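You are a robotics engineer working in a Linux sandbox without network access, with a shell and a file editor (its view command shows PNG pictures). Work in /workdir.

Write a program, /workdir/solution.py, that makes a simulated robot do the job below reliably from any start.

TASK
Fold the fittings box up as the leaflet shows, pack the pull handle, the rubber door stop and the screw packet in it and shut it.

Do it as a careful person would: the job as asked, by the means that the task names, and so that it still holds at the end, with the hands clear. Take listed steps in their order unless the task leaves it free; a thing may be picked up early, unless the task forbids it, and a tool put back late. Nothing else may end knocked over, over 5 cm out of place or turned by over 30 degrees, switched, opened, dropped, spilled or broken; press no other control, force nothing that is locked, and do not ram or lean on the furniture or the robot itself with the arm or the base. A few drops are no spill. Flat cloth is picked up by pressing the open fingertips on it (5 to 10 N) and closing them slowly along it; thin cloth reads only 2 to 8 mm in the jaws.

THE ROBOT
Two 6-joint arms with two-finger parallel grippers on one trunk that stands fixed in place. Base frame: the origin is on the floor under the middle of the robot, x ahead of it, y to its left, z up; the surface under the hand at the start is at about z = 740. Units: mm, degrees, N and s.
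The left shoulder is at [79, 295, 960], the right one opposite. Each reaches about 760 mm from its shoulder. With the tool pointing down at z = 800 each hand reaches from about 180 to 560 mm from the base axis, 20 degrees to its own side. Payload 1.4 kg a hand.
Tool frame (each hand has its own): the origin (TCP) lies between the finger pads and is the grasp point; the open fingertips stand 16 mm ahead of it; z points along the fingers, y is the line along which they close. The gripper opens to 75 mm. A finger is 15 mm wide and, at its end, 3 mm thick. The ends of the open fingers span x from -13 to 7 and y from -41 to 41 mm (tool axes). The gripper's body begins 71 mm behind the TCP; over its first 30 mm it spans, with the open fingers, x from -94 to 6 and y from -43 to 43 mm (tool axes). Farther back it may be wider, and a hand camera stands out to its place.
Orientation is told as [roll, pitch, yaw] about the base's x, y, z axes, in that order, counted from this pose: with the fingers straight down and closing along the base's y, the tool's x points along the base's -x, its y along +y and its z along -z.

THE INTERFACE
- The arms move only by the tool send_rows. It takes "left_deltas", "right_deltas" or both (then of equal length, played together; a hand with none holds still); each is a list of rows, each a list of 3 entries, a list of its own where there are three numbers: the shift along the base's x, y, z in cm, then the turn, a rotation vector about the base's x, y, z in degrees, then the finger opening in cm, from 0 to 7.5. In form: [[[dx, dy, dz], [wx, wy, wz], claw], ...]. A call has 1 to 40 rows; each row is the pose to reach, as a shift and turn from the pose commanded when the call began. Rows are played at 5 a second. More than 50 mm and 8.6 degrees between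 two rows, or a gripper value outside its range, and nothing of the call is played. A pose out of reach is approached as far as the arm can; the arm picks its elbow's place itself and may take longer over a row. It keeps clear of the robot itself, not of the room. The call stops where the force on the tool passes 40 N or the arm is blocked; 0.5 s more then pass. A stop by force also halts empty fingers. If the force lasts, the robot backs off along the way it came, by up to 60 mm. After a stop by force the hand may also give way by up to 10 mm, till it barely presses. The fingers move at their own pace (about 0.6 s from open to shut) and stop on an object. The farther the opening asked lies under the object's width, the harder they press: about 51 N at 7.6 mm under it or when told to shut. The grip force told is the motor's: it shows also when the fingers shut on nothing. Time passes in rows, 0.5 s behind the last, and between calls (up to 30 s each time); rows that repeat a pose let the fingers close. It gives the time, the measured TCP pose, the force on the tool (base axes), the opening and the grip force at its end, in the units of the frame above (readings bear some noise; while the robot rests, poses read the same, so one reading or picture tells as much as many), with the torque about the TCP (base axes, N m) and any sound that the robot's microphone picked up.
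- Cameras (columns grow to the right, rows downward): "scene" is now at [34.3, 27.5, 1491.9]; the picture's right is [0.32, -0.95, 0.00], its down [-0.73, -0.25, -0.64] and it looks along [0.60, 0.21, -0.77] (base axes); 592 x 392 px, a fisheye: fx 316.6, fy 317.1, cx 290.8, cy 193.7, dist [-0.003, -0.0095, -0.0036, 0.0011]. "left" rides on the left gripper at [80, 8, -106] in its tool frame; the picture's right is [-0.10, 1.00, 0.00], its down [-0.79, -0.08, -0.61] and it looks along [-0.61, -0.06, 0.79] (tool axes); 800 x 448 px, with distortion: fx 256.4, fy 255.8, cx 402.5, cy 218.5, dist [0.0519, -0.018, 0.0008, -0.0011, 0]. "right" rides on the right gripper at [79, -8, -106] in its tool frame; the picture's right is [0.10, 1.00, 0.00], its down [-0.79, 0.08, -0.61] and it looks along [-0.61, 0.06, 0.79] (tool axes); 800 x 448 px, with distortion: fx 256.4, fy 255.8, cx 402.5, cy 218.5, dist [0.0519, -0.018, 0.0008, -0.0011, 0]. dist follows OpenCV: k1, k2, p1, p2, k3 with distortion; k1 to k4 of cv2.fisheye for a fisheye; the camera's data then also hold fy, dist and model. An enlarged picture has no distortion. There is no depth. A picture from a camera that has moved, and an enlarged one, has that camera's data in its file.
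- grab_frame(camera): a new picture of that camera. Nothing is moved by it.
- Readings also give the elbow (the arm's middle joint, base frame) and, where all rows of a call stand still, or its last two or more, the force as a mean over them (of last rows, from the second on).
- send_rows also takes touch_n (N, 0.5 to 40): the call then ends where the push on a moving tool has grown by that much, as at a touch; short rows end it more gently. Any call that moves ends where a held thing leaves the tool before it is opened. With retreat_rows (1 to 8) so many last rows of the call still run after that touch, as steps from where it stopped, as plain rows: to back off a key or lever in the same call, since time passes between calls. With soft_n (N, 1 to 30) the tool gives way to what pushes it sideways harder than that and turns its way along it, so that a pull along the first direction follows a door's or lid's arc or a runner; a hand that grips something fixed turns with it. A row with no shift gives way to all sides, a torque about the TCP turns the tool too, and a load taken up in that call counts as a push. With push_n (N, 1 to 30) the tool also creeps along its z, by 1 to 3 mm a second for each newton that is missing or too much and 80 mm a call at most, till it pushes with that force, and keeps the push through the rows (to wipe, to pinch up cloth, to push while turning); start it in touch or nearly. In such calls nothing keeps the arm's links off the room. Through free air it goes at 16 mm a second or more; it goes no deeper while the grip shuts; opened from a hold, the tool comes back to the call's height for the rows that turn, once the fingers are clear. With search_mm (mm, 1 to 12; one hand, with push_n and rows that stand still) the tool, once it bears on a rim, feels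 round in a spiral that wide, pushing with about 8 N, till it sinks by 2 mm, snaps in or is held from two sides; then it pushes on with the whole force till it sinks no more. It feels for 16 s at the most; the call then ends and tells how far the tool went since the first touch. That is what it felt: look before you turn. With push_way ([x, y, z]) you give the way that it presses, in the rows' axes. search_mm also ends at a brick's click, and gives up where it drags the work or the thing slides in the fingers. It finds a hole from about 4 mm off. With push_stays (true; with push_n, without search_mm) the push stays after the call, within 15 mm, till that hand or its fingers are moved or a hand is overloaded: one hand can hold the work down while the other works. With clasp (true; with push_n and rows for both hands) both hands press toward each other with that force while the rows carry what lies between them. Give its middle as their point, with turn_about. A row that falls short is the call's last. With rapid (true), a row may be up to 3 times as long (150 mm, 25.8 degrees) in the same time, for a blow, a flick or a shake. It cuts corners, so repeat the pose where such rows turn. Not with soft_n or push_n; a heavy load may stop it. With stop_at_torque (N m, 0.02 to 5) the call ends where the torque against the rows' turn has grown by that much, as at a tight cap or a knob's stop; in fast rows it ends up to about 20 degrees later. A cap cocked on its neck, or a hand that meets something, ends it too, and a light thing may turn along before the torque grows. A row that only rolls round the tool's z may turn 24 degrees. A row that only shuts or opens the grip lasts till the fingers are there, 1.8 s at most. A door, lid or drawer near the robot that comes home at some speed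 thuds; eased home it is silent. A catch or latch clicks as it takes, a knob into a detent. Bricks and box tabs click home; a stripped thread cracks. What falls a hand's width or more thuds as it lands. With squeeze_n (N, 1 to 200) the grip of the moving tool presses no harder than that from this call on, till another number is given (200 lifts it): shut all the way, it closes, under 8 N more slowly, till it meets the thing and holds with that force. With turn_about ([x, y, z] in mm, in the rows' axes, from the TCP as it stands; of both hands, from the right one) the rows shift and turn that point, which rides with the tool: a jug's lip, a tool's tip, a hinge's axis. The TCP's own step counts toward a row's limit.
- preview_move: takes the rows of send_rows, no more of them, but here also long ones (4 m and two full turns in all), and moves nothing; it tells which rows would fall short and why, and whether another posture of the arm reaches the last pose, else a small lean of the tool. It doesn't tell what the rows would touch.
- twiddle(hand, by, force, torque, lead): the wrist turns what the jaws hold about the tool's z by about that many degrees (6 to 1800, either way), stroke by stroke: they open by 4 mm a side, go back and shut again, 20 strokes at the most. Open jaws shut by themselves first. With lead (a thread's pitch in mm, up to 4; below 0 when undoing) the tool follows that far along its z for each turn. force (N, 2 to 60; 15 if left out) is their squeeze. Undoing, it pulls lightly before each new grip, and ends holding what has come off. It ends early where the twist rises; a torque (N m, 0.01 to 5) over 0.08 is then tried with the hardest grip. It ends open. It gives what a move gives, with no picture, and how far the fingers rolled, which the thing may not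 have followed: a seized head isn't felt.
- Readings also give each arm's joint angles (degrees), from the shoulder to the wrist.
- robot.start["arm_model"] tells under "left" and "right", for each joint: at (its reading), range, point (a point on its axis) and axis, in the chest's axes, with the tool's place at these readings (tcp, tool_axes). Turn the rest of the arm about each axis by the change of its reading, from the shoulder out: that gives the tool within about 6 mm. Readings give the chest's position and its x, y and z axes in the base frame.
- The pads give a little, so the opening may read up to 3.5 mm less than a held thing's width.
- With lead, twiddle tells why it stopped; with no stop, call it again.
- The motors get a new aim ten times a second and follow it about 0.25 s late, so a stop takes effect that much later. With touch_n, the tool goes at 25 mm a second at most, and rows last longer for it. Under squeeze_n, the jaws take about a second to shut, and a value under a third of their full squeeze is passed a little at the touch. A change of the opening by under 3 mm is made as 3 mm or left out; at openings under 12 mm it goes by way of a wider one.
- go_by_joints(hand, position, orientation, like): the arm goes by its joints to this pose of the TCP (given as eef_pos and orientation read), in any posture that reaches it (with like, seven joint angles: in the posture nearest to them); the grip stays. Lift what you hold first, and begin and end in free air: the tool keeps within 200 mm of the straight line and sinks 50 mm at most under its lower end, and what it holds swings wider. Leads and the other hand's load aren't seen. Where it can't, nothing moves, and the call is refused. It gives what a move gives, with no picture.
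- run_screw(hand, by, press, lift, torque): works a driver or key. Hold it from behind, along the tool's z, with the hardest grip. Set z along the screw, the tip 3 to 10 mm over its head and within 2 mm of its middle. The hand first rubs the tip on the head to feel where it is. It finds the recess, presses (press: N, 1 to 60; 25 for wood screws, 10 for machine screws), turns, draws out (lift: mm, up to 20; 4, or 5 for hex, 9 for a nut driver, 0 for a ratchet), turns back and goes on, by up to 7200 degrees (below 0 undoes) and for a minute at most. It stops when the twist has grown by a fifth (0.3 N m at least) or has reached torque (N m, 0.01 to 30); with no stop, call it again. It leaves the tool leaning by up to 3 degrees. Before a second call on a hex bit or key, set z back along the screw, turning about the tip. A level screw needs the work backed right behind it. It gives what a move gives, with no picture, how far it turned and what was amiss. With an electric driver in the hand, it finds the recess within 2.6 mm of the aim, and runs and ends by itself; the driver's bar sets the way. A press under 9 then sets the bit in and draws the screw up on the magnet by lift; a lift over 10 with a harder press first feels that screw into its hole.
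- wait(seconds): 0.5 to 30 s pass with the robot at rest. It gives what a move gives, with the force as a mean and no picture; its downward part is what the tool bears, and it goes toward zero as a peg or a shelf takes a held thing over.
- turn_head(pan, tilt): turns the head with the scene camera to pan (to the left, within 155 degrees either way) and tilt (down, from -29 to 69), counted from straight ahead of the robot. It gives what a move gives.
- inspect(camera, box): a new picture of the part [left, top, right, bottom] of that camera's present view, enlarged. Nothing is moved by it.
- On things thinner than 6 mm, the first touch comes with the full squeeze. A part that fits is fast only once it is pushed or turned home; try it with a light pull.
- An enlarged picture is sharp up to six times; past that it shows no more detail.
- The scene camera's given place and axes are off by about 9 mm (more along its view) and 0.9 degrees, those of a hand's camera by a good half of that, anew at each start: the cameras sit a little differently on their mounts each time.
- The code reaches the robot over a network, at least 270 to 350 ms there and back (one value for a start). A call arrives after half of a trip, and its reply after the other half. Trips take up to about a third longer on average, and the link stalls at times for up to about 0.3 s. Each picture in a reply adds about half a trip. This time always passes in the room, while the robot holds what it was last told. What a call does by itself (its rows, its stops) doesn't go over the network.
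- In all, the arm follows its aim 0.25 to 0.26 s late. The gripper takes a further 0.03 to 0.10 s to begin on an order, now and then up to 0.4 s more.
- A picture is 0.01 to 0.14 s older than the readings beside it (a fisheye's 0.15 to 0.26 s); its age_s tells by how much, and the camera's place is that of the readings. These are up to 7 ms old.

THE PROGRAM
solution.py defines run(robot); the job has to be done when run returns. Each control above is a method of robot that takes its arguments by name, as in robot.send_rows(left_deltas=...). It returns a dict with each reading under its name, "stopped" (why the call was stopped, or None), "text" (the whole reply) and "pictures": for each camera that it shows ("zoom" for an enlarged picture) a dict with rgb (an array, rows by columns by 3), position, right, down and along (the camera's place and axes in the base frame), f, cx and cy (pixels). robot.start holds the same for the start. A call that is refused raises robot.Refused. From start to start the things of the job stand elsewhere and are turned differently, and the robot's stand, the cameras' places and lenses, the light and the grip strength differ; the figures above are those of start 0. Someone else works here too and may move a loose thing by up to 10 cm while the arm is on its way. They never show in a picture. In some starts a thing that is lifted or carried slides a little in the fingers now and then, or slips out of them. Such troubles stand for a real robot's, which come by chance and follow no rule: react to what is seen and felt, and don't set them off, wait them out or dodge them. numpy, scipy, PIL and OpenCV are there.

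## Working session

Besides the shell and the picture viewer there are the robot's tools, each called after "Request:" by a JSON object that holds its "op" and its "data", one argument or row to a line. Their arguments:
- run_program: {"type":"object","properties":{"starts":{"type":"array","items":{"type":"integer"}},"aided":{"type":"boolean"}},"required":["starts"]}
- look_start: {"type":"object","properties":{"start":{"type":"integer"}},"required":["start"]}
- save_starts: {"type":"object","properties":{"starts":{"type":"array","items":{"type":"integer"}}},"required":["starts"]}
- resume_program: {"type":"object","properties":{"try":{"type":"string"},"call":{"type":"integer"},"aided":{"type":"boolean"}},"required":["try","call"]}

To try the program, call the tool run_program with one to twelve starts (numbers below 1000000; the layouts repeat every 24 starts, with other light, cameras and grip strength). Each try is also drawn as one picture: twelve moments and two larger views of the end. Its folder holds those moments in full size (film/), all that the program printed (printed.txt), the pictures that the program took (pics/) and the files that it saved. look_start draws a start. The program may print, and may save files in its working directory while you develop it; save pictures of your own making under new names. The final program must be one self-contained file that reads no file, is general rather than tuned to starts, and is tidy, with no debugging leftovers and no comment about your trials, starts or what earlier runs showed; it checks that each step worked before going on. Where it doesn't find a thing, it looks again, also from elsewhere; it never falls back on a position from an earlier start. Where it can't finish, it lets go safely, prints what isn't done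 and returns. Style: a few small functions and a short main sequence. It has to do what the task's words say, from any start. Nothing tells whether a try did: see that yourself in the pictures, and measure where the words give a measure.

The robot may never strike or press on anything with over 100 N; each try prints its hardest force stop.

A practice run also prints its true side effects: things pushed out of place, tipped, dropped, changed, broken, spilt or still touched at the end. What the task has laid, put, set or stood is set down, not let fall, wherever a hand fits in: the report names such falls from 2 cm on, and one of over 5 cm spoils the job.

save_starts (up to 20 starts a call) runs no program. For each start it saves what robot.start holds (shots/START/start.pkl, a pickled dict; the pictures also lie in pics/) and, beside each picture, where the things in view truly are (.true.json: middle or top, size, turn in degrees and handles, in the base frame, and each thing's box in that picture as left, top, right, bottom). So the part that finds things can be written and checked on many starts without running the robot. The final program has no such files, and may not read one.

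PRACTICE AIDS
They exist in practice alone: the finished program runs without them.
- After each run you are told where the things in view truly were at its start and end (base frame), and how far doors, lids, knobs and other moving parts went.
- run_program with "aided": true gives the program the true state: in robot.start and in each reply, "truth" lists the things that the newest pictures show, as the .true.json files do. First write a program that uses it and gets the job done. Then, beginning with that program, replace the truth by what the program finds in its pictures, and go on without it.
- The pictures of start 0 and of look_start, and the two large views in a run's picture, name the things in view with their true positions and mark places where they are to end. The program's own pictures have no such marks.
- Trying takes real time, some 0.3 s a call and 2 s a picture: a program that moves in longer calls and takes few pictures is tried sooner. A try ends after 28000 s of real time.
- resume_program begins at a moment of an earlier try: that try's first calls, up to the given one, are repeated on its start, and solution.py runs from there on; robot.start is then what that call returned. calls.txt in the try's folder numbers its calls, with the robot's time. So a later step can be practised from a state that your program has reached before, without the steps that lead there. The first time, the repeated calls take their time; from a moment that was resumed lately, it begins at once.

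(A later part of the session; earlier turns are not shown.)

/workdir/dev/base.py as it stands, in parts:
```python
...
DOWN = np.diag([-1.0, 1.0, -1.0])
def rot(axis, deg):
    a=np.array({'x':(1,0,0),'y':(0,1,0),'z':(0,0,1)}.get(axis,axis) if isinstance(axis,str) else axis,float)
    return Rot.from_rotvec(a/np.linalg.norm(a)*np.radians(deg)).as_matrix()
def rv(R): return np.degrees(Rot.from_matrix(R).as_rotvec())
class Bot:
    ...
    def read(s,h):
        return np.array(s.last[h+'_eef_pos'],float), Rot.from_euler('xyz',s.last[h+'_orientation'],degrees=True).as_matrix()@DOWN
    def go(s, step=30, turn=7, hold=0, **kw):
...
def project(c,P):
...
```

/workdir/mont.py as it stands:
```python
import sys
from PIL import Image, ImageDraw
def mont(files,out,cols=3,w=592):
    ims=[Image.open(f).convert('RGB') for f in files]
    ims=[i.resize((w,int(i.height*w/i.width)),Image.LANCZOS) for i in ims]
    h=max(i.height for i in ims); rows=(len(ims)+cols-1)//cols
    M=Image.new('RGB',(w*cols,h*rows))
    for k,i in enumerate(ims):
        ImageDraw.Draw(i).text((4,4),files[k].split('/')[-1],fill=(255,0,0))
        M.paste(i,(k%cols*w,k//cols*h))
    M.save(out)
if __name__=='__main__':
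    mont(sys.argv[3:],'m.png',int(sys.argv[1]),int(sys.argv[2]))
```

Request:
{"op": "run_program", "data": {
  "starts": [1],
  "aided": true
}}

```text
start 1: the program ran to its end; ended at 75 s after 52 calls; force stops 0; side effects: none; picture: runs/004_start1/film.png
truly, at the start (base frame, mm): fittings box middle [489.0, -105.0, 741.0], turned 2.0 degrees; pull handle middle [587.0, 306.0, 750.0], turned -35.0 degrees; fittings box inside top [489.0, -104.0, 743.0], turned 2.0 degrees; rubber door stop middle [446.0, 262.0, 750.0], turned -62.0 degrees; screw packet middle [679.0, -95.0, 750.0], turned 38.0 degrees; hanger screw middle [470.0, 478.0, 762.0], turned 0.0 degrees; hanger screw middle [470.0, 453.0, 762.0], turned 0.0 degrees; hanger screw middle [470.0, 503.0, 762.0], turned 0.0 degrees; hanger screw middle [470.0, 528.0, 762.0], turned 0.0 degrees; screw block middle [470.0, 490.0, 750.0], turned -90.0 degrees; hub cap middle [400.0, 660.0, 745.0], turned 0.0 degrees; electric cross screwdriver middle [584.0, 470.0, 899.0], turned -90.0 degrees; way bar (green end pushed in: it drives in; red: o middle [579.0, 470.0, 848.0], slid to 5.0 (shut -5.0, open 5.0); fittings box inner wall middle [495.0, -262.0, 741.0], turned to -0.0 degrees (shut 90.0, open 0.0); fittings box left front ear middle [367.0, -212.0, 741.0], turned to -0.0 degrees (shut 90.0, open 0.0); electric cross screwdriver shaft middle [585.0, 470.0, 795.0], turned to -0.0 degrees (shut 0.0, open 360.0)
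truly, at the end (base frame, mm): fittings box middle [489.0, -105.0, 742.0], turned 2.0 degrees; pull handle middle [587.0, 306.0, 750.0], turned -35.0 degrees; fittings box inside top [489.0, -104.0, 743.0], turned 2.0 degrees; rubber door stop middle [446.0, 262.0, 750.0], turned -62.0 degrees; screw packet middle [679.0, -95.0, 750.0], turned 38.0 degrees; fittings box back wall middle [486.0, -4.0, 742.0], turned to 0.0 degrees (shut 90.0, open 0.0); fittings box left side middle [363.0, -110.0, 742.0], turned to 0.0 degrees (shut 90.0, open 0.0); fittings box front wall middle [493.0, -207.0, 741.0], turned to -0.0 degrees (shut 90.0, open 0.0); fittings box right side middle [615.0, -101.0, 742.0], turned to 0.0 degrees (shut 90.0, open 0.0); fittings box wall top middle [494.0, -235.0, 741.0], turned to 0.0 degrees (shut 90.0, open 0.0); fittings box left back ear middle [360.0, -9.0, 742.0], turned to 0.0 degrees (shut 90.0, open 0.0); fittings box left front ear middle [367.0, -212.0, 742.0], turned to -0.0 degrees (shut 90.0, open 0.0); fittings box right back ear middle [612.0, 0.0, 742.0], turned to 0.0 degrees (shut 90.0, open 0.0); fittings box inner wall middle [495.0, -262.0, 741.0], turned to 0.0 degrees (shut 90.0, open 0.0); fittings box right front ear middle [619.0, -203.0, 742.0], turned to -0.0 degrees (shut 90.0, open 0.0); fittings box lid middle [482.0, 92.0, 742.0], turned to -0.0 degrees (shut 90.0, open 0.0)
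truly, parts that move: way bar (green end pushed in: it drives in; red: o slides from -5 (shut) to 5 (open) mm: 5 at the start, 5 to 5 on the way, 5 at the end; fittings box inner wall turns from 90 (shut) to 0 (open) degrees: -0 at the start, -0 to -0 on the way, 0 at the end; fittings box left front ear turns from 90 (shut) to 0 (open) degrees: -0 at the start, -0 to -0 on the way, -0 at the end; electric cross screwdriver shaft turns from 0 (shut) to 360 (open) degrees: -0 at the start, -0 to -0 on the way, -0 at the end; fittings box left side turns from 90 (shut) to 0 (open) degrees: 0 at the start, 0 to 0 on the way, 0 at the end; fittings box left back ear turns from 90 (shut) to 0 (open) degrees: 0 at the start, 0 to 0 on the way, 0 at the end; fittings box back wall turns from 90 (shut) to 0 (open) degrees: -0 at the start, -0 to -0 on the way, 0 at the end; fittings box front wall turns from 90 (shut) to 0 (open) degrees: -0 at the start, -0 to -0 on the way, -0 at the end
9 7.9 9.3] dr=[ 1.6 -1.2 -0.5] F=[-7.9 -2.7 -0.5] gap=0.0 q=[25.5 70.2  0.  35.6 72.5 89.1 -4. ]
[8, 0, 0] t=61.7 right p=[482.5 -98.7 785.1] dp=[-5.5  1.3 -4.9] dr=[ 0.2  1.7 -0.4] F=[ 4.9  2.2 -0.6] gap=0.0 q=[25.6 69.6  0.  40.5 71.4 89.1 -4. ]
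[4, 0, 0] t=63.1 right p=[ 475.1 -101.7  775. ] dp=[ -8.9  -1.7 -15. ] dr=[-0.4  2.9 -0.3] F=[ 9.3  3.4 -1.2] gap=0.0 q=[25.6 69.1  0.  44.1 69.5 89.1 -4. ]
[0, 0, 0] t=64.6 right p=[ 471.6 -102.1  775.2] dp=[ -8.4  -2.1 -14.8] dr=[-0.3  2.8 -0.2] F=[ 8.4  4.3 -1.5] gap=0.0 q=[25.7 67.6  0.  47.  68.1 89.1 -4. ]
[0, 4, 0] t=66.1 right p=[ 471.3 -101.4  774.9] dp=[ -8.7  -5.4 -15.1] dr=[-0.3  2.8 -0.2] F=[ 3.7  2.3 -2.2] gap=0.0 q=[25.8 67.6  0.  46.9 68.1 89.1 -4. ]
[0, 8, 0] t=67.6 right p=[470.6 -97.7 775.9] dp=[ -9.4  -5.7 -14.1] dr=[-0.3  2.7  0.2] F=[-2.2 -1.8 -1.7] gap=0.0 q=[26.3 67.7  0.  46.6 68.3 89.1 -3.9]
[0, 16, 0] t=69.0 right p=[481.  -84.5 787.5] dp=[ 1.  -0.5 -2.5] dr=[1.  0.  0.6] F=[-5.4 -3.  -0.7] gap=0.0 q=[27.1 67.9  0.  42.9 68.8 89.1 -3.4]
[0, 8, 0] t=70.5 right p=[475.4 -90.1 781.9] dp=[-4.6  1.9 -8.1] dr=[0.3 1.2 0.3] F=[7.4 2.9 0.1] gap=0.0 q=[26.8 67.7  0.  45.  68.4 89.1 -3.5]
[0, 0, 0] t=72.0 right p=[468.9 -98.3 774.9] dp=[-11.1   1.7 -15.1] dr=[-0.5  2.8 -0.2] F=[ 6.4  3.  -0.8] gap=0.0 q=[26.3 67.5  0.  47.2 68.  89.1 -3.6]
['fittings box', 'pull handle', 'fittings box inside', 'rubber door stop', 'screw packet', 'fittings box back wall', 'fittings box left side', 'fittings box front wall', 'fittings box left back ear', 'fittings box wall top', 'fittings box right side', 'fittings box left front ear', 'fittings box inner wall', 'fittings box right back ear', 'fittings box right front ear', 'fittings box lid']
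['fittings box', 'pull handle', 'fittings box inside', 'rubber door stop', 'screw packet', 'fittings box back wall', 'fittings box left side', 'fittings box front wall', 'fittings box left back ear', 'fittings box wall top', 'fittings box right side', 'fittings box left front ear', 'fittings box inner wall', 'fittings box right back ear', 'fittings box right front ear', 'fittings box lid']
['fittings box', 'pull handle', 'fittings box inside', 'rubber door stop', 'screw packet', 'fittings box back wall', 'fittings box front wall', 'fittings box left side', 'fittings box right side', 'fittings box wall top', 'fittings box left back ear', 'fittings box right back ear', 'fittings box left front ear', 'fittings box inner wall', 'fittings box right front ear', 'fittings box lid']
```

```bash
cd /workdir; R=$(ls -d runs/* | tail -1); python3 mont.py 3 592 $R/pics/*zoom*.png; cat $R/printed.txt | tail -45
```

```text
right_elbow: [166.1, -369.0, 1202.0]
right joints allow a turn about the tool's z of: [160.0, -80.0]
chest position: [-0.0, -0.1, 959.9]
chest axes: [[1.0, 0.0, 0.0], [0.0, 1.0, 0.0], [0.0, 0.0, 1.0]]
head pan, tilt: [0.0, 55.0] dict_keys(['stopped', 'text', 't', 'left_eef_pos', 'left_orientation', 'left_force', 'left_mean force', 'left_wrist_torque', 'left_finger_gap', 'left_gripper_force', 'left_joint angles', 'left_elbow', 'right_eef_pos', 'right_orientation', 'right_force', 'right_mean force', 'right_wrist_torque', 'right_finger_gap', 'right_gripper_force', 'right_joint angles', 'right_elbow', "right joints allow a turn about the tool's z of", 'chest position', 'chest axes', 'head pan, tilt', 'truth', 'pictures']) dict_keys([])
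 t=3.4 right p=[ 336.4 -511.2  952.3] dp=[-0.1 -0.2  0. ] dr=[-0.1  0.  -0. ] F=[ 0.6  0.4 -0.7] gap=74.9 q=[-33.   23.7   0.   82.1  72.8  91.  -32. ]
 t=8.3 right p=[ 400.  -104.5 1039.3] dp=[  0.   -4.5 -10.7] dr=[-2.1  1.1  0.7] F=[ 5.1 -1.2  1.9] gap=74.9 q=[ 8.1 23.5  0.  80.8 65.1 32.7 13.7]
 t=11.0 right p=[ 402.4 -102.  1040.4] dp=[ 2.4 -2.  -9.6] dr=[-1.1  1.   0.3] F=[ 4.5 -1.   1.6] gap=0.0 q=[ 8.2 23.5  0.  81.2 63.3 31.9 15.1]
 t=15.1 right p=[ 400.4   -0.3 1040.7] dp=[ 0.4 -0.3 -9.3] dr=[-1.   4.3 -0.9] F=[4.5 0.4 1.3] gap=0.0 q=[ 24.9  12.2   0.   97.6  23.2  31.6 -33.9]
 t=18.3 right p=[ 397.8   -0.4 1049.5] dp=[-2.2 -0.4 -0.5] dr=[-0.5 -3.2  0.2] F=[-5.5  0.2 -2.3] gap=0.0 q=[23.3 15.   0.  94.3 23.1 31.3 -1.4]
 t=20.8 right p=[ 396.3   -0.3 1053.3] dp=[-3.7 -0.3  3.3] dr=[-0.5 -2.5  0.5] F=[-3.4  0.3 -0.2] gap=0.0 q=[21.3 18.7  0.  93.5 23.3 29.5 35.8]
 t=23.8 right p=[ 399.4    2.8 1051.6] dp=[-0.6  2.8  1.6] dr=[-0.7 -1.9  0.5] F=[2.2 0.5 1.3] gap=0.0 q=[ 20.2  18.9   0.  101.   17.4  28.7  84.3]
 t=26.4 right p=[ 400.7    2.8 1052.7] dp=[0.7 2.8 2.7] dr=[-0.6 -0.9  0. ] F=[ 0.3 -0.5  1.2] gap=74.9 q=[ 20.1  19.    0.  101.   17.2  28.7  85.6]
 t=30.5 right p=[469.1 -97.  824.7] dp=[-10.9   3.    4.7] dr=[ 1.4  1.9 -1.9] F=[ 2.6  1.1 -0.5] gap=0.0 q=[25.9 62.4  0.  45.6 73.2 88.  -2.3]
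800 t=32.0 right p=[477.6 -96.7 815.6] dp=[-2.4  3.3 15.6] dr=[ 1.2 -0.3 -0.9] F=[-0.9 -1.1  1.8] gap=0.0 q=[25.9 62.4  0.  47.4 69.4 89.  -3.2]
780 t=33.5 right p=[480.3 -95.5 795.1] dp=[ 0.3  4.5 15.1] dr=[ 1.3 -0.4 -0.8] F=[1.1 0.6 0.7] gap=0.0 q=[25.9 64.4  0.  47.9 66.7 89.  -3.3]
770 t=35.0 right p=[482.4 -94.6 786.8] dp=[ 2.4  5.4 16.8] dr=[ 1.4 -0.7 -0.7] F=[0.3 0.2 1.2] gap=0.0 q=[25.9 65.2  0.  48.3 65.2 89.  -3.3]
765 t=36.4 right p=[483.  -94.1 782.2] dp=[ 3.   5.9 17.2] dr=[ 1.5 -0.8 -0.7] F=[1.  0.1 1.5] gap=0.0 q=[25.9 65.7  0.  48.4 64.5 89.  -3.4]
760 t=37.9 right p=[482.4 -95.1 776.8] dp=[ 2.4  4.9 16.8] dr=[ 1.4 -0.7 -0.6] F=[1.2 1.1 1.6] gap=0.0 q=[25.9 65.9  0.  49.3 63.5 89.  -3.5]
755 t=39.3 right p=[482.5 -94.9 770.2] dp=[ 2.5  5.1 15.2] dr=[ 1.4 -0.6 -0.6] F=[0.  0.9 1.3] gap=0.0 q=[25.9 66.6  0.  49.4 62.9 89.  -3.5]
750 t=40.8 right p=[483.8 -94.9 768.3] dp=[ 3.8  5.1 18.3] dr=[ 1.5 -0.9 -0.6] F=[-0.7  0.1  1.9] gap=0.0 q=[25.8 66.7  0.  49.6 62.3 89.  -3.6]
745 t=42.3 right p=[483.1 -94.5 762.5] dp=[ 3.1  5.5 17.5] dr=[ 1.4 -0.6 -0.5] F=[-1.1  0.2  2.2] gap=0.0 q=[25.9 67.4  0.  49.6 61.8 89.  -3.6]
740 t=43.7 right p=[483.2 -94.8 759.2] dp=[ 3.2  5.2 19.2] dr=[ 1.5 -0.8 -0.6] F=[ 0.1 -0.2  4.5] gap=0.0 q=[25.9 67.5  0.  50.1 61.1 89.1 -3.6]
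735 t=45.2 right p=[483.2 -94.9 758.9] dp=[ 3.2  5.1 23.9] dr=[ 1.4 -0.7 -0.6] F=[0.5 0.5 7.2] gap=0.0 q=[25.8 67.6  0.  50.1 61.  89.1 -3.6]
730 t=46.7 right p=[483.2 -95.  758.7] dp=[ 3.2  5.  28.7] dr=[ 1.4 -0.7 -0.6] F=[-0.4 -1.   8.7] gap=0.0 q=[25.8 67.6  0.  50.1 61.  89.1 -3.6]
740 t=48.1 right p=[483.2 -94.9 759.2] dp=[ 3.2  5.1 19.2] dr=[ 1.4 -0.8 -0.5] F=[2.3 0.6 7.1] gap=0.0 q=[25.9 67.5  0.  50.2 61.  89.1 -3.6]
750 t=49.6 right p=[483.2 -94.8 759.6] dp=[3.2 5.2 9.6] dr=[ 1.4 -0.8 -0.5] F=[3.1 2.5 4.3] gap=0.0 q=[25.9 67.5  0.  50.1 61.1 89.1 -3.6]
760 t=51.1 right p=[483.2 -95.5 760.1] dp=[3.2 4.5 0.1] dr=[ 1.3 -0.6 -0.6] F=[1.9 1.5 0.4] gap=0.0 q=[25.8 67.4  0.  50.1 61.3 89.1 -3.6]
770 t=52.7 right p=[482.2 -95.9 761. ] dp=[ 2.2  4.1 -9. ] dr=[ 1.3 -0.4 -0.5] F=[ 4.   1.4 -1.7] gap=0.0 q=[25.8 67.4  0.  50.1 61.6 89.1 -3.6]
780 t=54.3 right p=[473.8 -99.9 763. ] dp=[ -6.2   0.1 -17. ] dr=[ 0.3  1.5 -0.6] F=[ 0.  -0.4 -1.9] gap=0.0 q=[25.8 67.4  0.  49.9 63.9 89.1 -3.6]
[2, 0, 0] t=55.7 right p=[ 473.5 -100.2  770.4] dp=[ -8.5  -0.2 -19.6] dr=[ 0.   2.  -0.6] F=[-0.6  0.2 -1.2] gap=0.0 q=[25.8 67.4  0.  48.3 66.1 89.1 -3.6]
[4, 0, 0] t=57.2 right p=[478.1 -98.9 776.9] dp=[ -5.9   1.1 -13.1] dr=[ 0.4  1.4 -0.6] F=[-2.7 -0.6 -0.9] gap=0.0 q=[25.7 67.5  0.  46.4 67.2 89.1 -3.6]
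[8, 0, 0] t=58.7 right p=[486.8 -95.4 788.9] dp=[-1.2  4.6 -1.1] dr=[ 1.1 -0.1 -0.7] F=[-4.4 -2.6  0. ] gap=0.0 q=[25.6 67.8  0.  42.9 68.8 89.1 -3.7]
[16, 0, 0] t=60.2 right p=[496.9 -92.1 799.3] dp=[0.9 7.9 9.3] dr=[ 1.6 -1.2 -0.5] F=[-7.9 -2.7 -0.5] gap=0.0 q=[25.5 70.2  0.  35.6 72.5 89.1 -4. ]
[8, 0, 0] t=61.7 right p=[482.5 -98.7 785.1] dp=[-5.5  1.3 -4.9] dr=[ 0.2  1.7 -0.4] F=[ 4.9  2.2 -0.6] gap=0.0 q=[25.6 69.6  0.  40.5 71.4 89.1 -4. ]
[4, 0, 0] t=63.1 right p=[ 475.1 -101.7  775. ] dp=[ -8.9  -1.7 -15. ] dr=[-0.4  2.9 -0.3] F=[ 9.3  3.4 -1.2] gap=0.0 q=[25.6 69.1  0.  44.1 69.5 89.1 -4. ]
[0, 0, 0] t=64.6 right p=[ 471.6 -102.1  775.2] dp=[ -8.4  -2.1 -14.8] dr=[-0.3  2.8 -0.2] F=[ 8.4  4.3 -1.5] gap=0.0 q=[25.7 67.6  0.  47.  68.1 89.1 -4. ]
[0, 4, 0] t=66.1 right p=[ 471.3 -101.4  774.9] dp=[ -8.7  -5.4 -15.1] dr=[-0.3  2.8 -0.2] F=[ 3.7  2.3 -2.2] gap=0.0 q=[25.8 67.6  0.  46.9 68.1 89.1 -4. ]
[0, 8, 0] t=67.6 right p=[470.6 -97.7 775.9] dp=[ -9.4  -5.7 -14.1] dr=[-0.3  2.7  0.2] F=[-2.2 -1.8 -1.7] gap=0.0 q=[26.3 67.7  0.  46.6 68.3 89.1 -3.9]
[0, 16, 0] t=69.0 right p=[481.  -84.5 787.5] dp=[ 1.  -0.5 -2.5] dr=[1.  0.  0.6] F=[-5.4 -3.  -0.7] gap=0.0 q=[27.1 67.9  0.  42.9 68.8 89.1 -3.4]
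[0, 8, 0] t=70.5 right p=[475.4 -90.1 781.9] dp=[-4.6  1.9 -8.1] dr=[0.3 1.2 0.3] F=[7.4 2.9 0.1] gap=0.0 q=[26.8 67.7  0.  45.  68.4 89.1 -3.5]
[0, 0, 0] t=72.0 right p=[468.9 -98.3 774.9] dp=[-11.1   1.7 -15.1] dr=[-0.5  2.8 -0.2] F=[ 6.4  3.  -0.8] gap=0.0 q=[26.3 67.5  0.  47.2 68.  89.1 -3.6]
['fittings box', 'pull handle', 'fittings box inside', 'rubber door stop', 'screw packet', 'fittings box back wall', 'fittings box left side', 'fittings box front wall', 'fittings box left back ear', 'fittings box wall top', 'fittings box right side', 'fittings box left front ear', 'fittings box inner wall', 'fittings box right back ear', 'fittings box right front ear', 'fittings box lid']
['fittings box', 'pull handle', 'fittings box inside', 'rubber door stop', 'screw packet', 'fittings box back wall', 'fittings box left side', 'fittings box front wall', 'fittings box left back ear', 'fittings box wall top', 'fittings box right side', 'fittings box left front ear', 'fittings box inner wall', 'fittings box right back ear', 'fittings box right front ear', 'fittings box lid']
['fittings box', 'pull handle', 'fittings box inside', 'rubber door stop', 'screw packet', 'fittings box back wall', 'fittings box front wall', 'fittings box left side', 'fittings box right side', 'fittings box wall top', 'fittings box left back ear', 'fittings box right back ear', 'fittings box left front ear', 'fittings box inner wall', 'fittings box right front ear', 'fittings box lid']
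```

View /workdir/m.png

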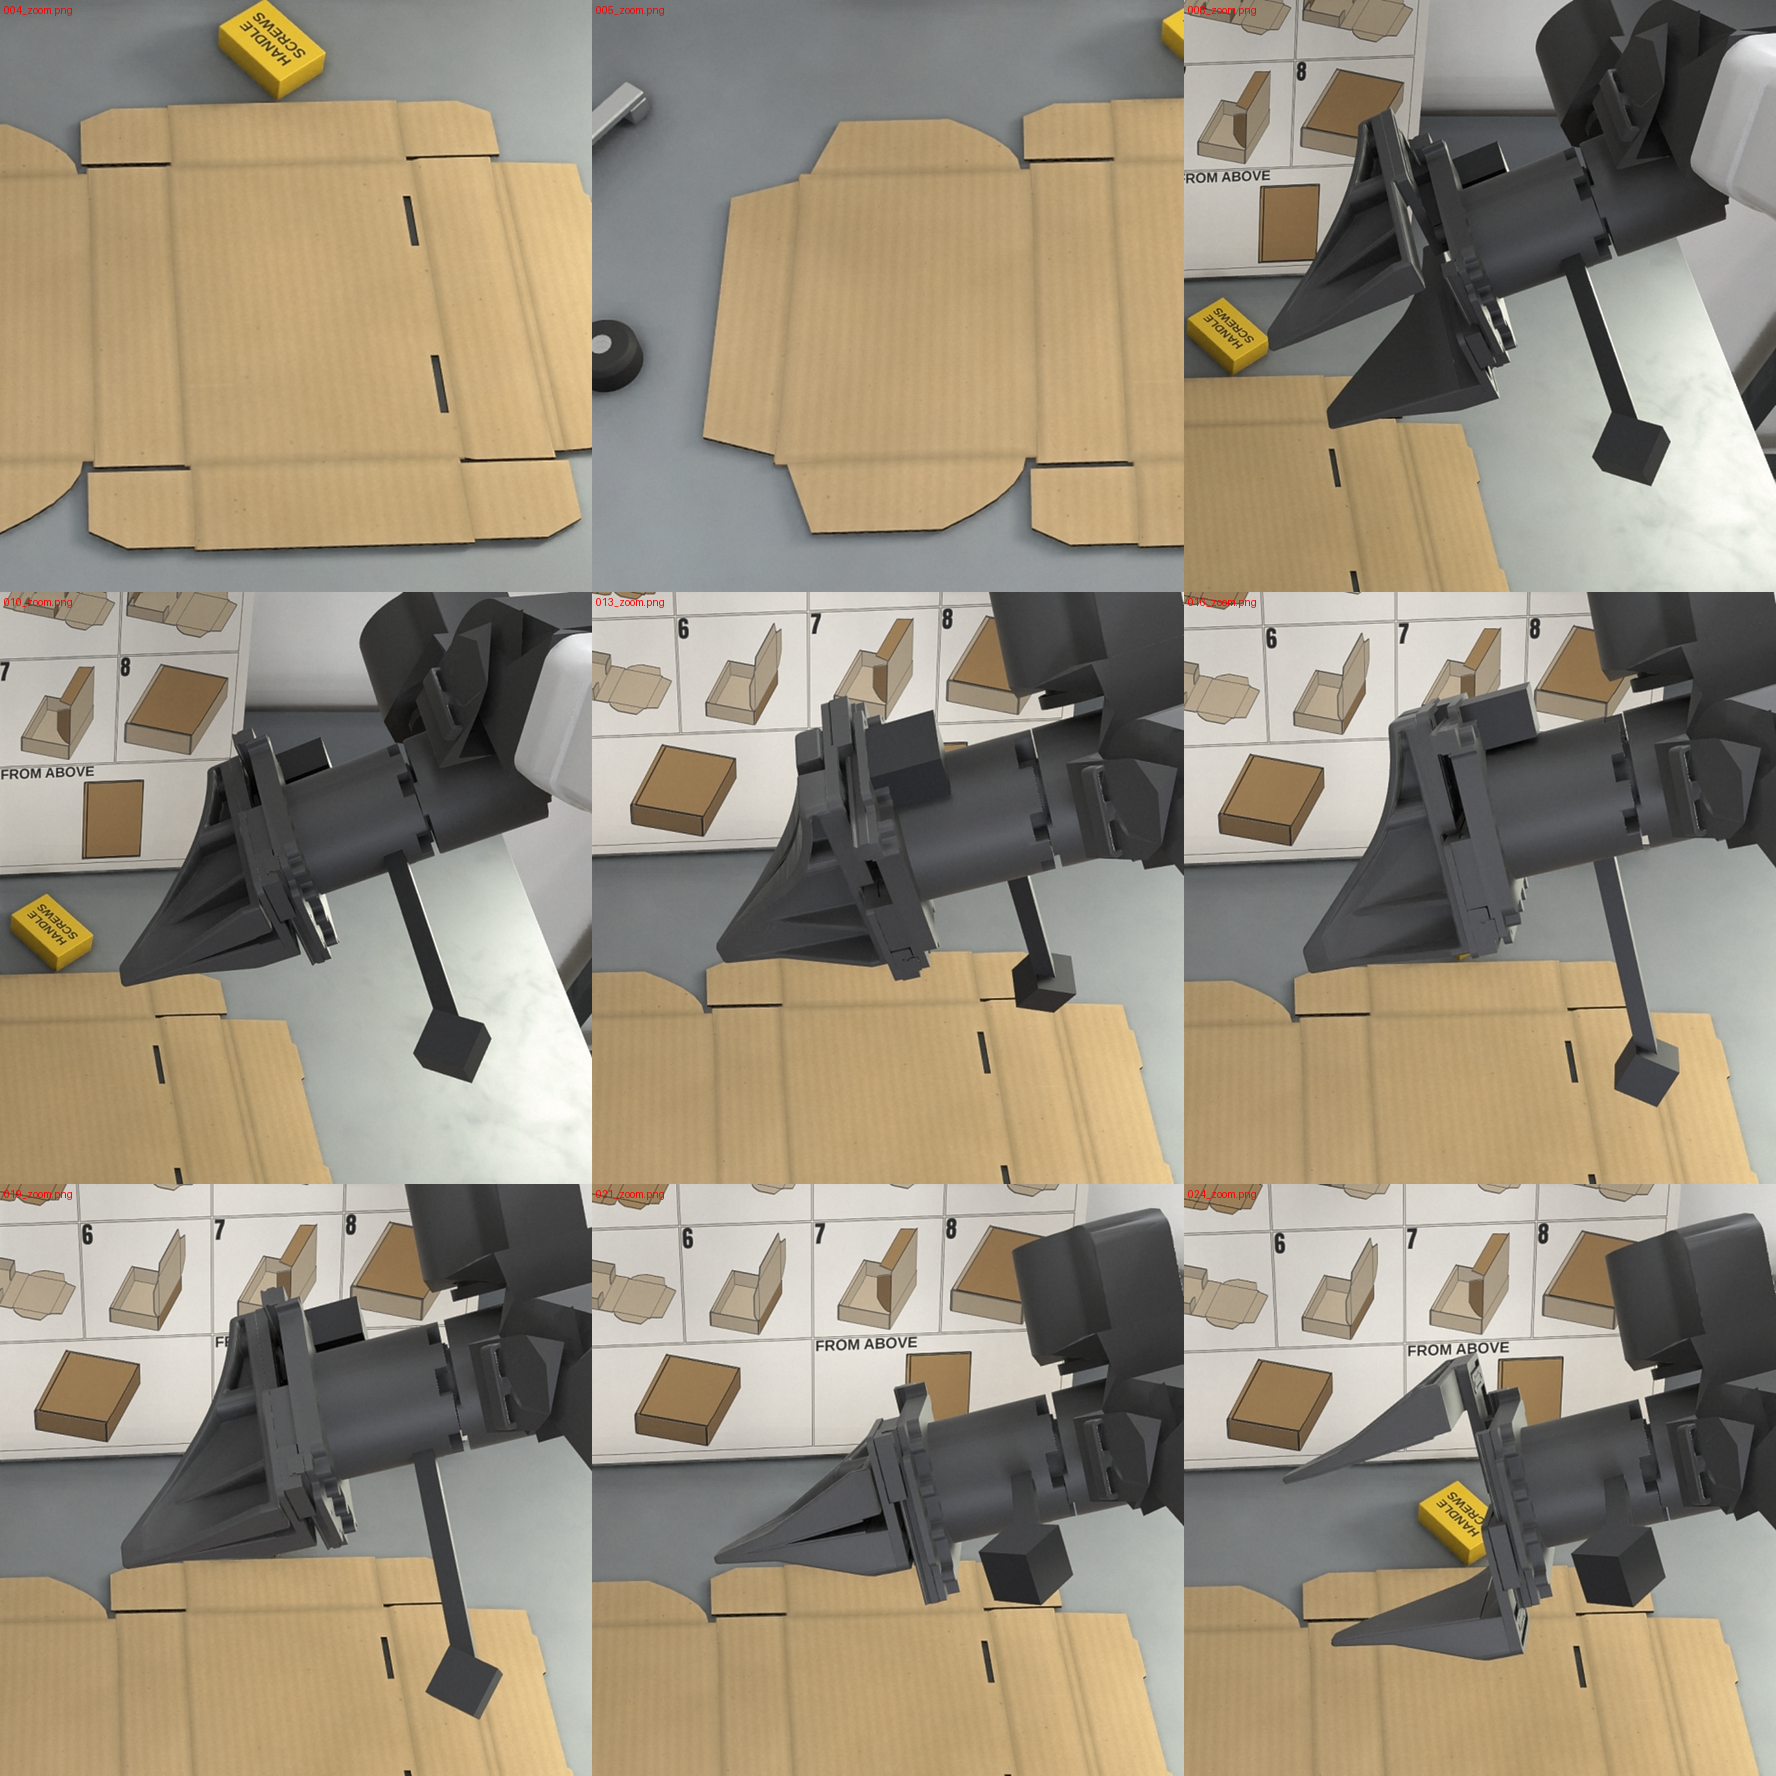

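```bash
cd /workdir; cat > dev/fitk.py <<'E'
import pickle,numpy as np
from base import *
from scipy.optimize import least_squares
np.set_printoptions(precision=3)
D=[]
for s in range(24):
    d=pickle.load(open(f'../shots/{s}/start.pkl','rb'))
    for h in ('left','right'):
        m=d['arm_model'][h]; D.append((h,np.delete(m['at'],2),np.array(m['tcp']),np.array(m['tool_axes']),np.array(d[h+'_eef_pos']),np.array(d['chest position'])))
def fk(h,q,P):
    sg=1 if h=='right' else -1
    R=rot('z',sg*q[0]); p=np.array([60,-sg*300,0.])+R@[P[0],0,0]
    R=R@rot('y',q[1]); p=p+R@[P[1],0,P[2]]
    R=R@rot('y',q[2]); p=p+R@[P[3],0,P[4]]
    R=R@rot('y',q[3]); p=p+R@[P[5],0,P[6]]
    R=R@rot('x',(q[4]-90)*sg)
    R=R@rot('z',sg*q[5]); p=p+R@[P[7],P[8],P[9]]
    return p,R
r=least_squares(lambda P:np.concatenate([fk(h,q,P)[0]-t for h,q,t,*_ in D]),[20,0,264,-60,245,0,74,44,0,167])
print(r.x,np.abs(r.fun).max())
for h,q,t,A,e,c in D[:10]:
    p,R=fk(h,q,r.x); print(h,rv(R@A),p+c-e,c)
E
cd dev; python3 fitk.py
cat > rect.py <<'E'
import json
from base import *
from PIL import Image
R='../runs/004_start1/pics/'
def load(f):
    c=json.load(open(f+'.json')); c={k:(np.array(v) if isinstance(v,list) else v) for k,v in c.items()}; c['rgb']=np.array(Image.open(f+'.png').convert('RGB')); return c
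if __name__=='__main__':
  out=[]
  for f,(v0,v1) in ((R+'004_zoom',(-140,140)),(R+'005_zoom',(70,330)),('../runs/003_start1/pics/008_zoom',(-200,-60))):
    c=load(f); S=2.5
    u,v=np.meshgrid(np.arange(160,-160,-1/S),np.arange(v1,v0,-1/S),indexing='ij')
    P=np.stack([u,v,0*u],-1).reshape(-1,3)@rot('z',2.05).T+[489,-105,743]
    m=project(c,P).astype(np.float32).reshape(*u.shape,2)
    im=cv2.remap(c['rgb'],m[...,0],m[...,1],cv2.INTER_CUBIC)
    out.append(im)
  Image.fromarray(np.hstack([out[1],out[0],out[2]])).save('../m.png')
E
python3 rect.py
```

```text
[ 20.967  -0.023 263.944 -60.021 244.963   0.907  73.635  43.984   0.001 166.637] 0.07231655587844443
left [ 0.004 -0.001  0.001] [ 0.045 -0.089 -0.009] [ -0.   0. 960.]
right [ 0.007 -0.001  0.001] [ 0.128 -0.009 -0.165] [ -0.   0. 960.]
left [-0.004  0.005  0.   ] [-0.15  -0.064  0.039] [ -0.   -0.1 959.9]
right [-0.004 -0.004  0.009] [ 0.094 -0.024 -0.229] [ -0.   -0.1 959.9]
left [ 0.002 -0.003  0.005] [-0.011 -0.031 -0.085] [ -0.1   0.  960. ]
right [ 0.006 -0.004 -0.002] [-0.083  0.046  0.038] [ -0.1   0.  960. ]
left [0.001 0.003 0.002] [ 0.402 -0.144  0.131] [  0.2  -0.2 959.9]
right [-0.006  0.002 -0.   ] [ 0.299 -0.199 -0.08 ] [  0.2  -0.2 959.9]
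left [ 0.002  0.004 -0.002] [-0.11   0.032 -0.118] [ -0.2  -0.1 960.2]
right [ 0.001  0.004 -0.002] [-0.236 -0.095  0.211] [ -0.2  -0.1 960.2]
```

View /workdir/m.png

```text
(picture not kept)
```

```bash
cd /workdir; cat >> dev/base.py <<'E'
SIDE={'left':1,'right':-1}
def fk(h,q):
    R=rot('z',q[0]); p=np.array([60,300*SIDE[h],960.])+R@[21,0,0]
    for a,l in zip(q[1:4],([0,0,264],[-60,0,245],[.9,0,73.6])):
        R=R@rot('y',a); p=p+R@l
    R=R@rot('x',q[4])@rot('z',q[5])
    return p+R@[44,0,166.6],R
def ik(h,p,R):
    w=p-R@[44,0,166.6]-[60,300*SIDE[h],960]
    az=np.degrees(np.arctan2(w[1],w[0]))
    phi,a,b=Rot.from_matrix(rot('z',-az)@R).as_euler('YXZ',degrees=True); phi%=360
    e=rot('z',-az)@w-[21,0,0]-rot('y',phi)@[.9,0,73.6]
    d=np.hypot(e[0],e[2]); L=np.hypot(60,245)
    c=(d*d-264**2-L*L)/(2*264*L); bend=np.arccos(np.clip(c,-1,1))
    q2=np.degrees(np.arctan2(e[0],e[2])-np.arctan2(L*np.sin(bend),264+L*np.cos(bend)))
    q3=np.degrees(bend+np.arctan2(60,245))
    if c>1: q3-=(d-264-L)
    return np.array([az,q2,q3,phi-q2-q3,a,b])
def joints(r,h):
    q=r[h+'_joint angles']; s=-SIDE[h]
    return np.array([s*q[0],q[1],q[3],q[4],s*(q[5]-90),s*q[6]])
E
cat > dev/e2.py <<'E'
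def run(robot):
    b=Bot(robot); rng=np.random.default_rng(1); log=[]; pics=[]
    H=('left','right')
    def rec(k):
        log.append((k,{h:(ik(h,*b.cmd[h][:2]),ik(h,*b.read(h)),joints(b.last,h),b.last[h+'_force'],b.last[h+'_wrist_torque']) for h in H}))
    rec('start')
    for i in range(8):
        T={}
        for h in H:
            while 1:
                p=np.array([rng.uniform(300,520),SIDE[h]*rng.uniform(90,220),rng.uniform(850,930)])
                R=rot('x',-SIDE[h]*rng.uniform(-5,40))@rot('y',rng.uniform(-40,5))@rot('z',-SIDE[h]*rng.uniform(-30,90))@DOWN
                q=ik(h,p,R)
                if q[2]>35 and abs(q[3])<75 and abs(q[5])<100: break
            T[h]=(p,R,0 if i%2 else 75)
        b.go(**T,hold=i%2*3); rec('big')
        b.last=robot.wait(seconds=1); rec('wait')
        for h in H:
            r=robot.grab_frame(camera=h); pics.append((h,b.read(h),r['pictures'][h],r['truth']))
        d={h:rng.choice([-1,1],6) for h in H}
        for j in range(6):
            b.go(**{h:fk(h,ik(h,*b.cmd[h][:2])+d[h]*(0.5 if i%2 else 1.0)) for h in H}); rec('small')
    pickle.dump((log,pics),open('log.pkl','wb'))
E
cat dev/base.py dev/e2.py > solution.py
```

```text
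(no output)
```

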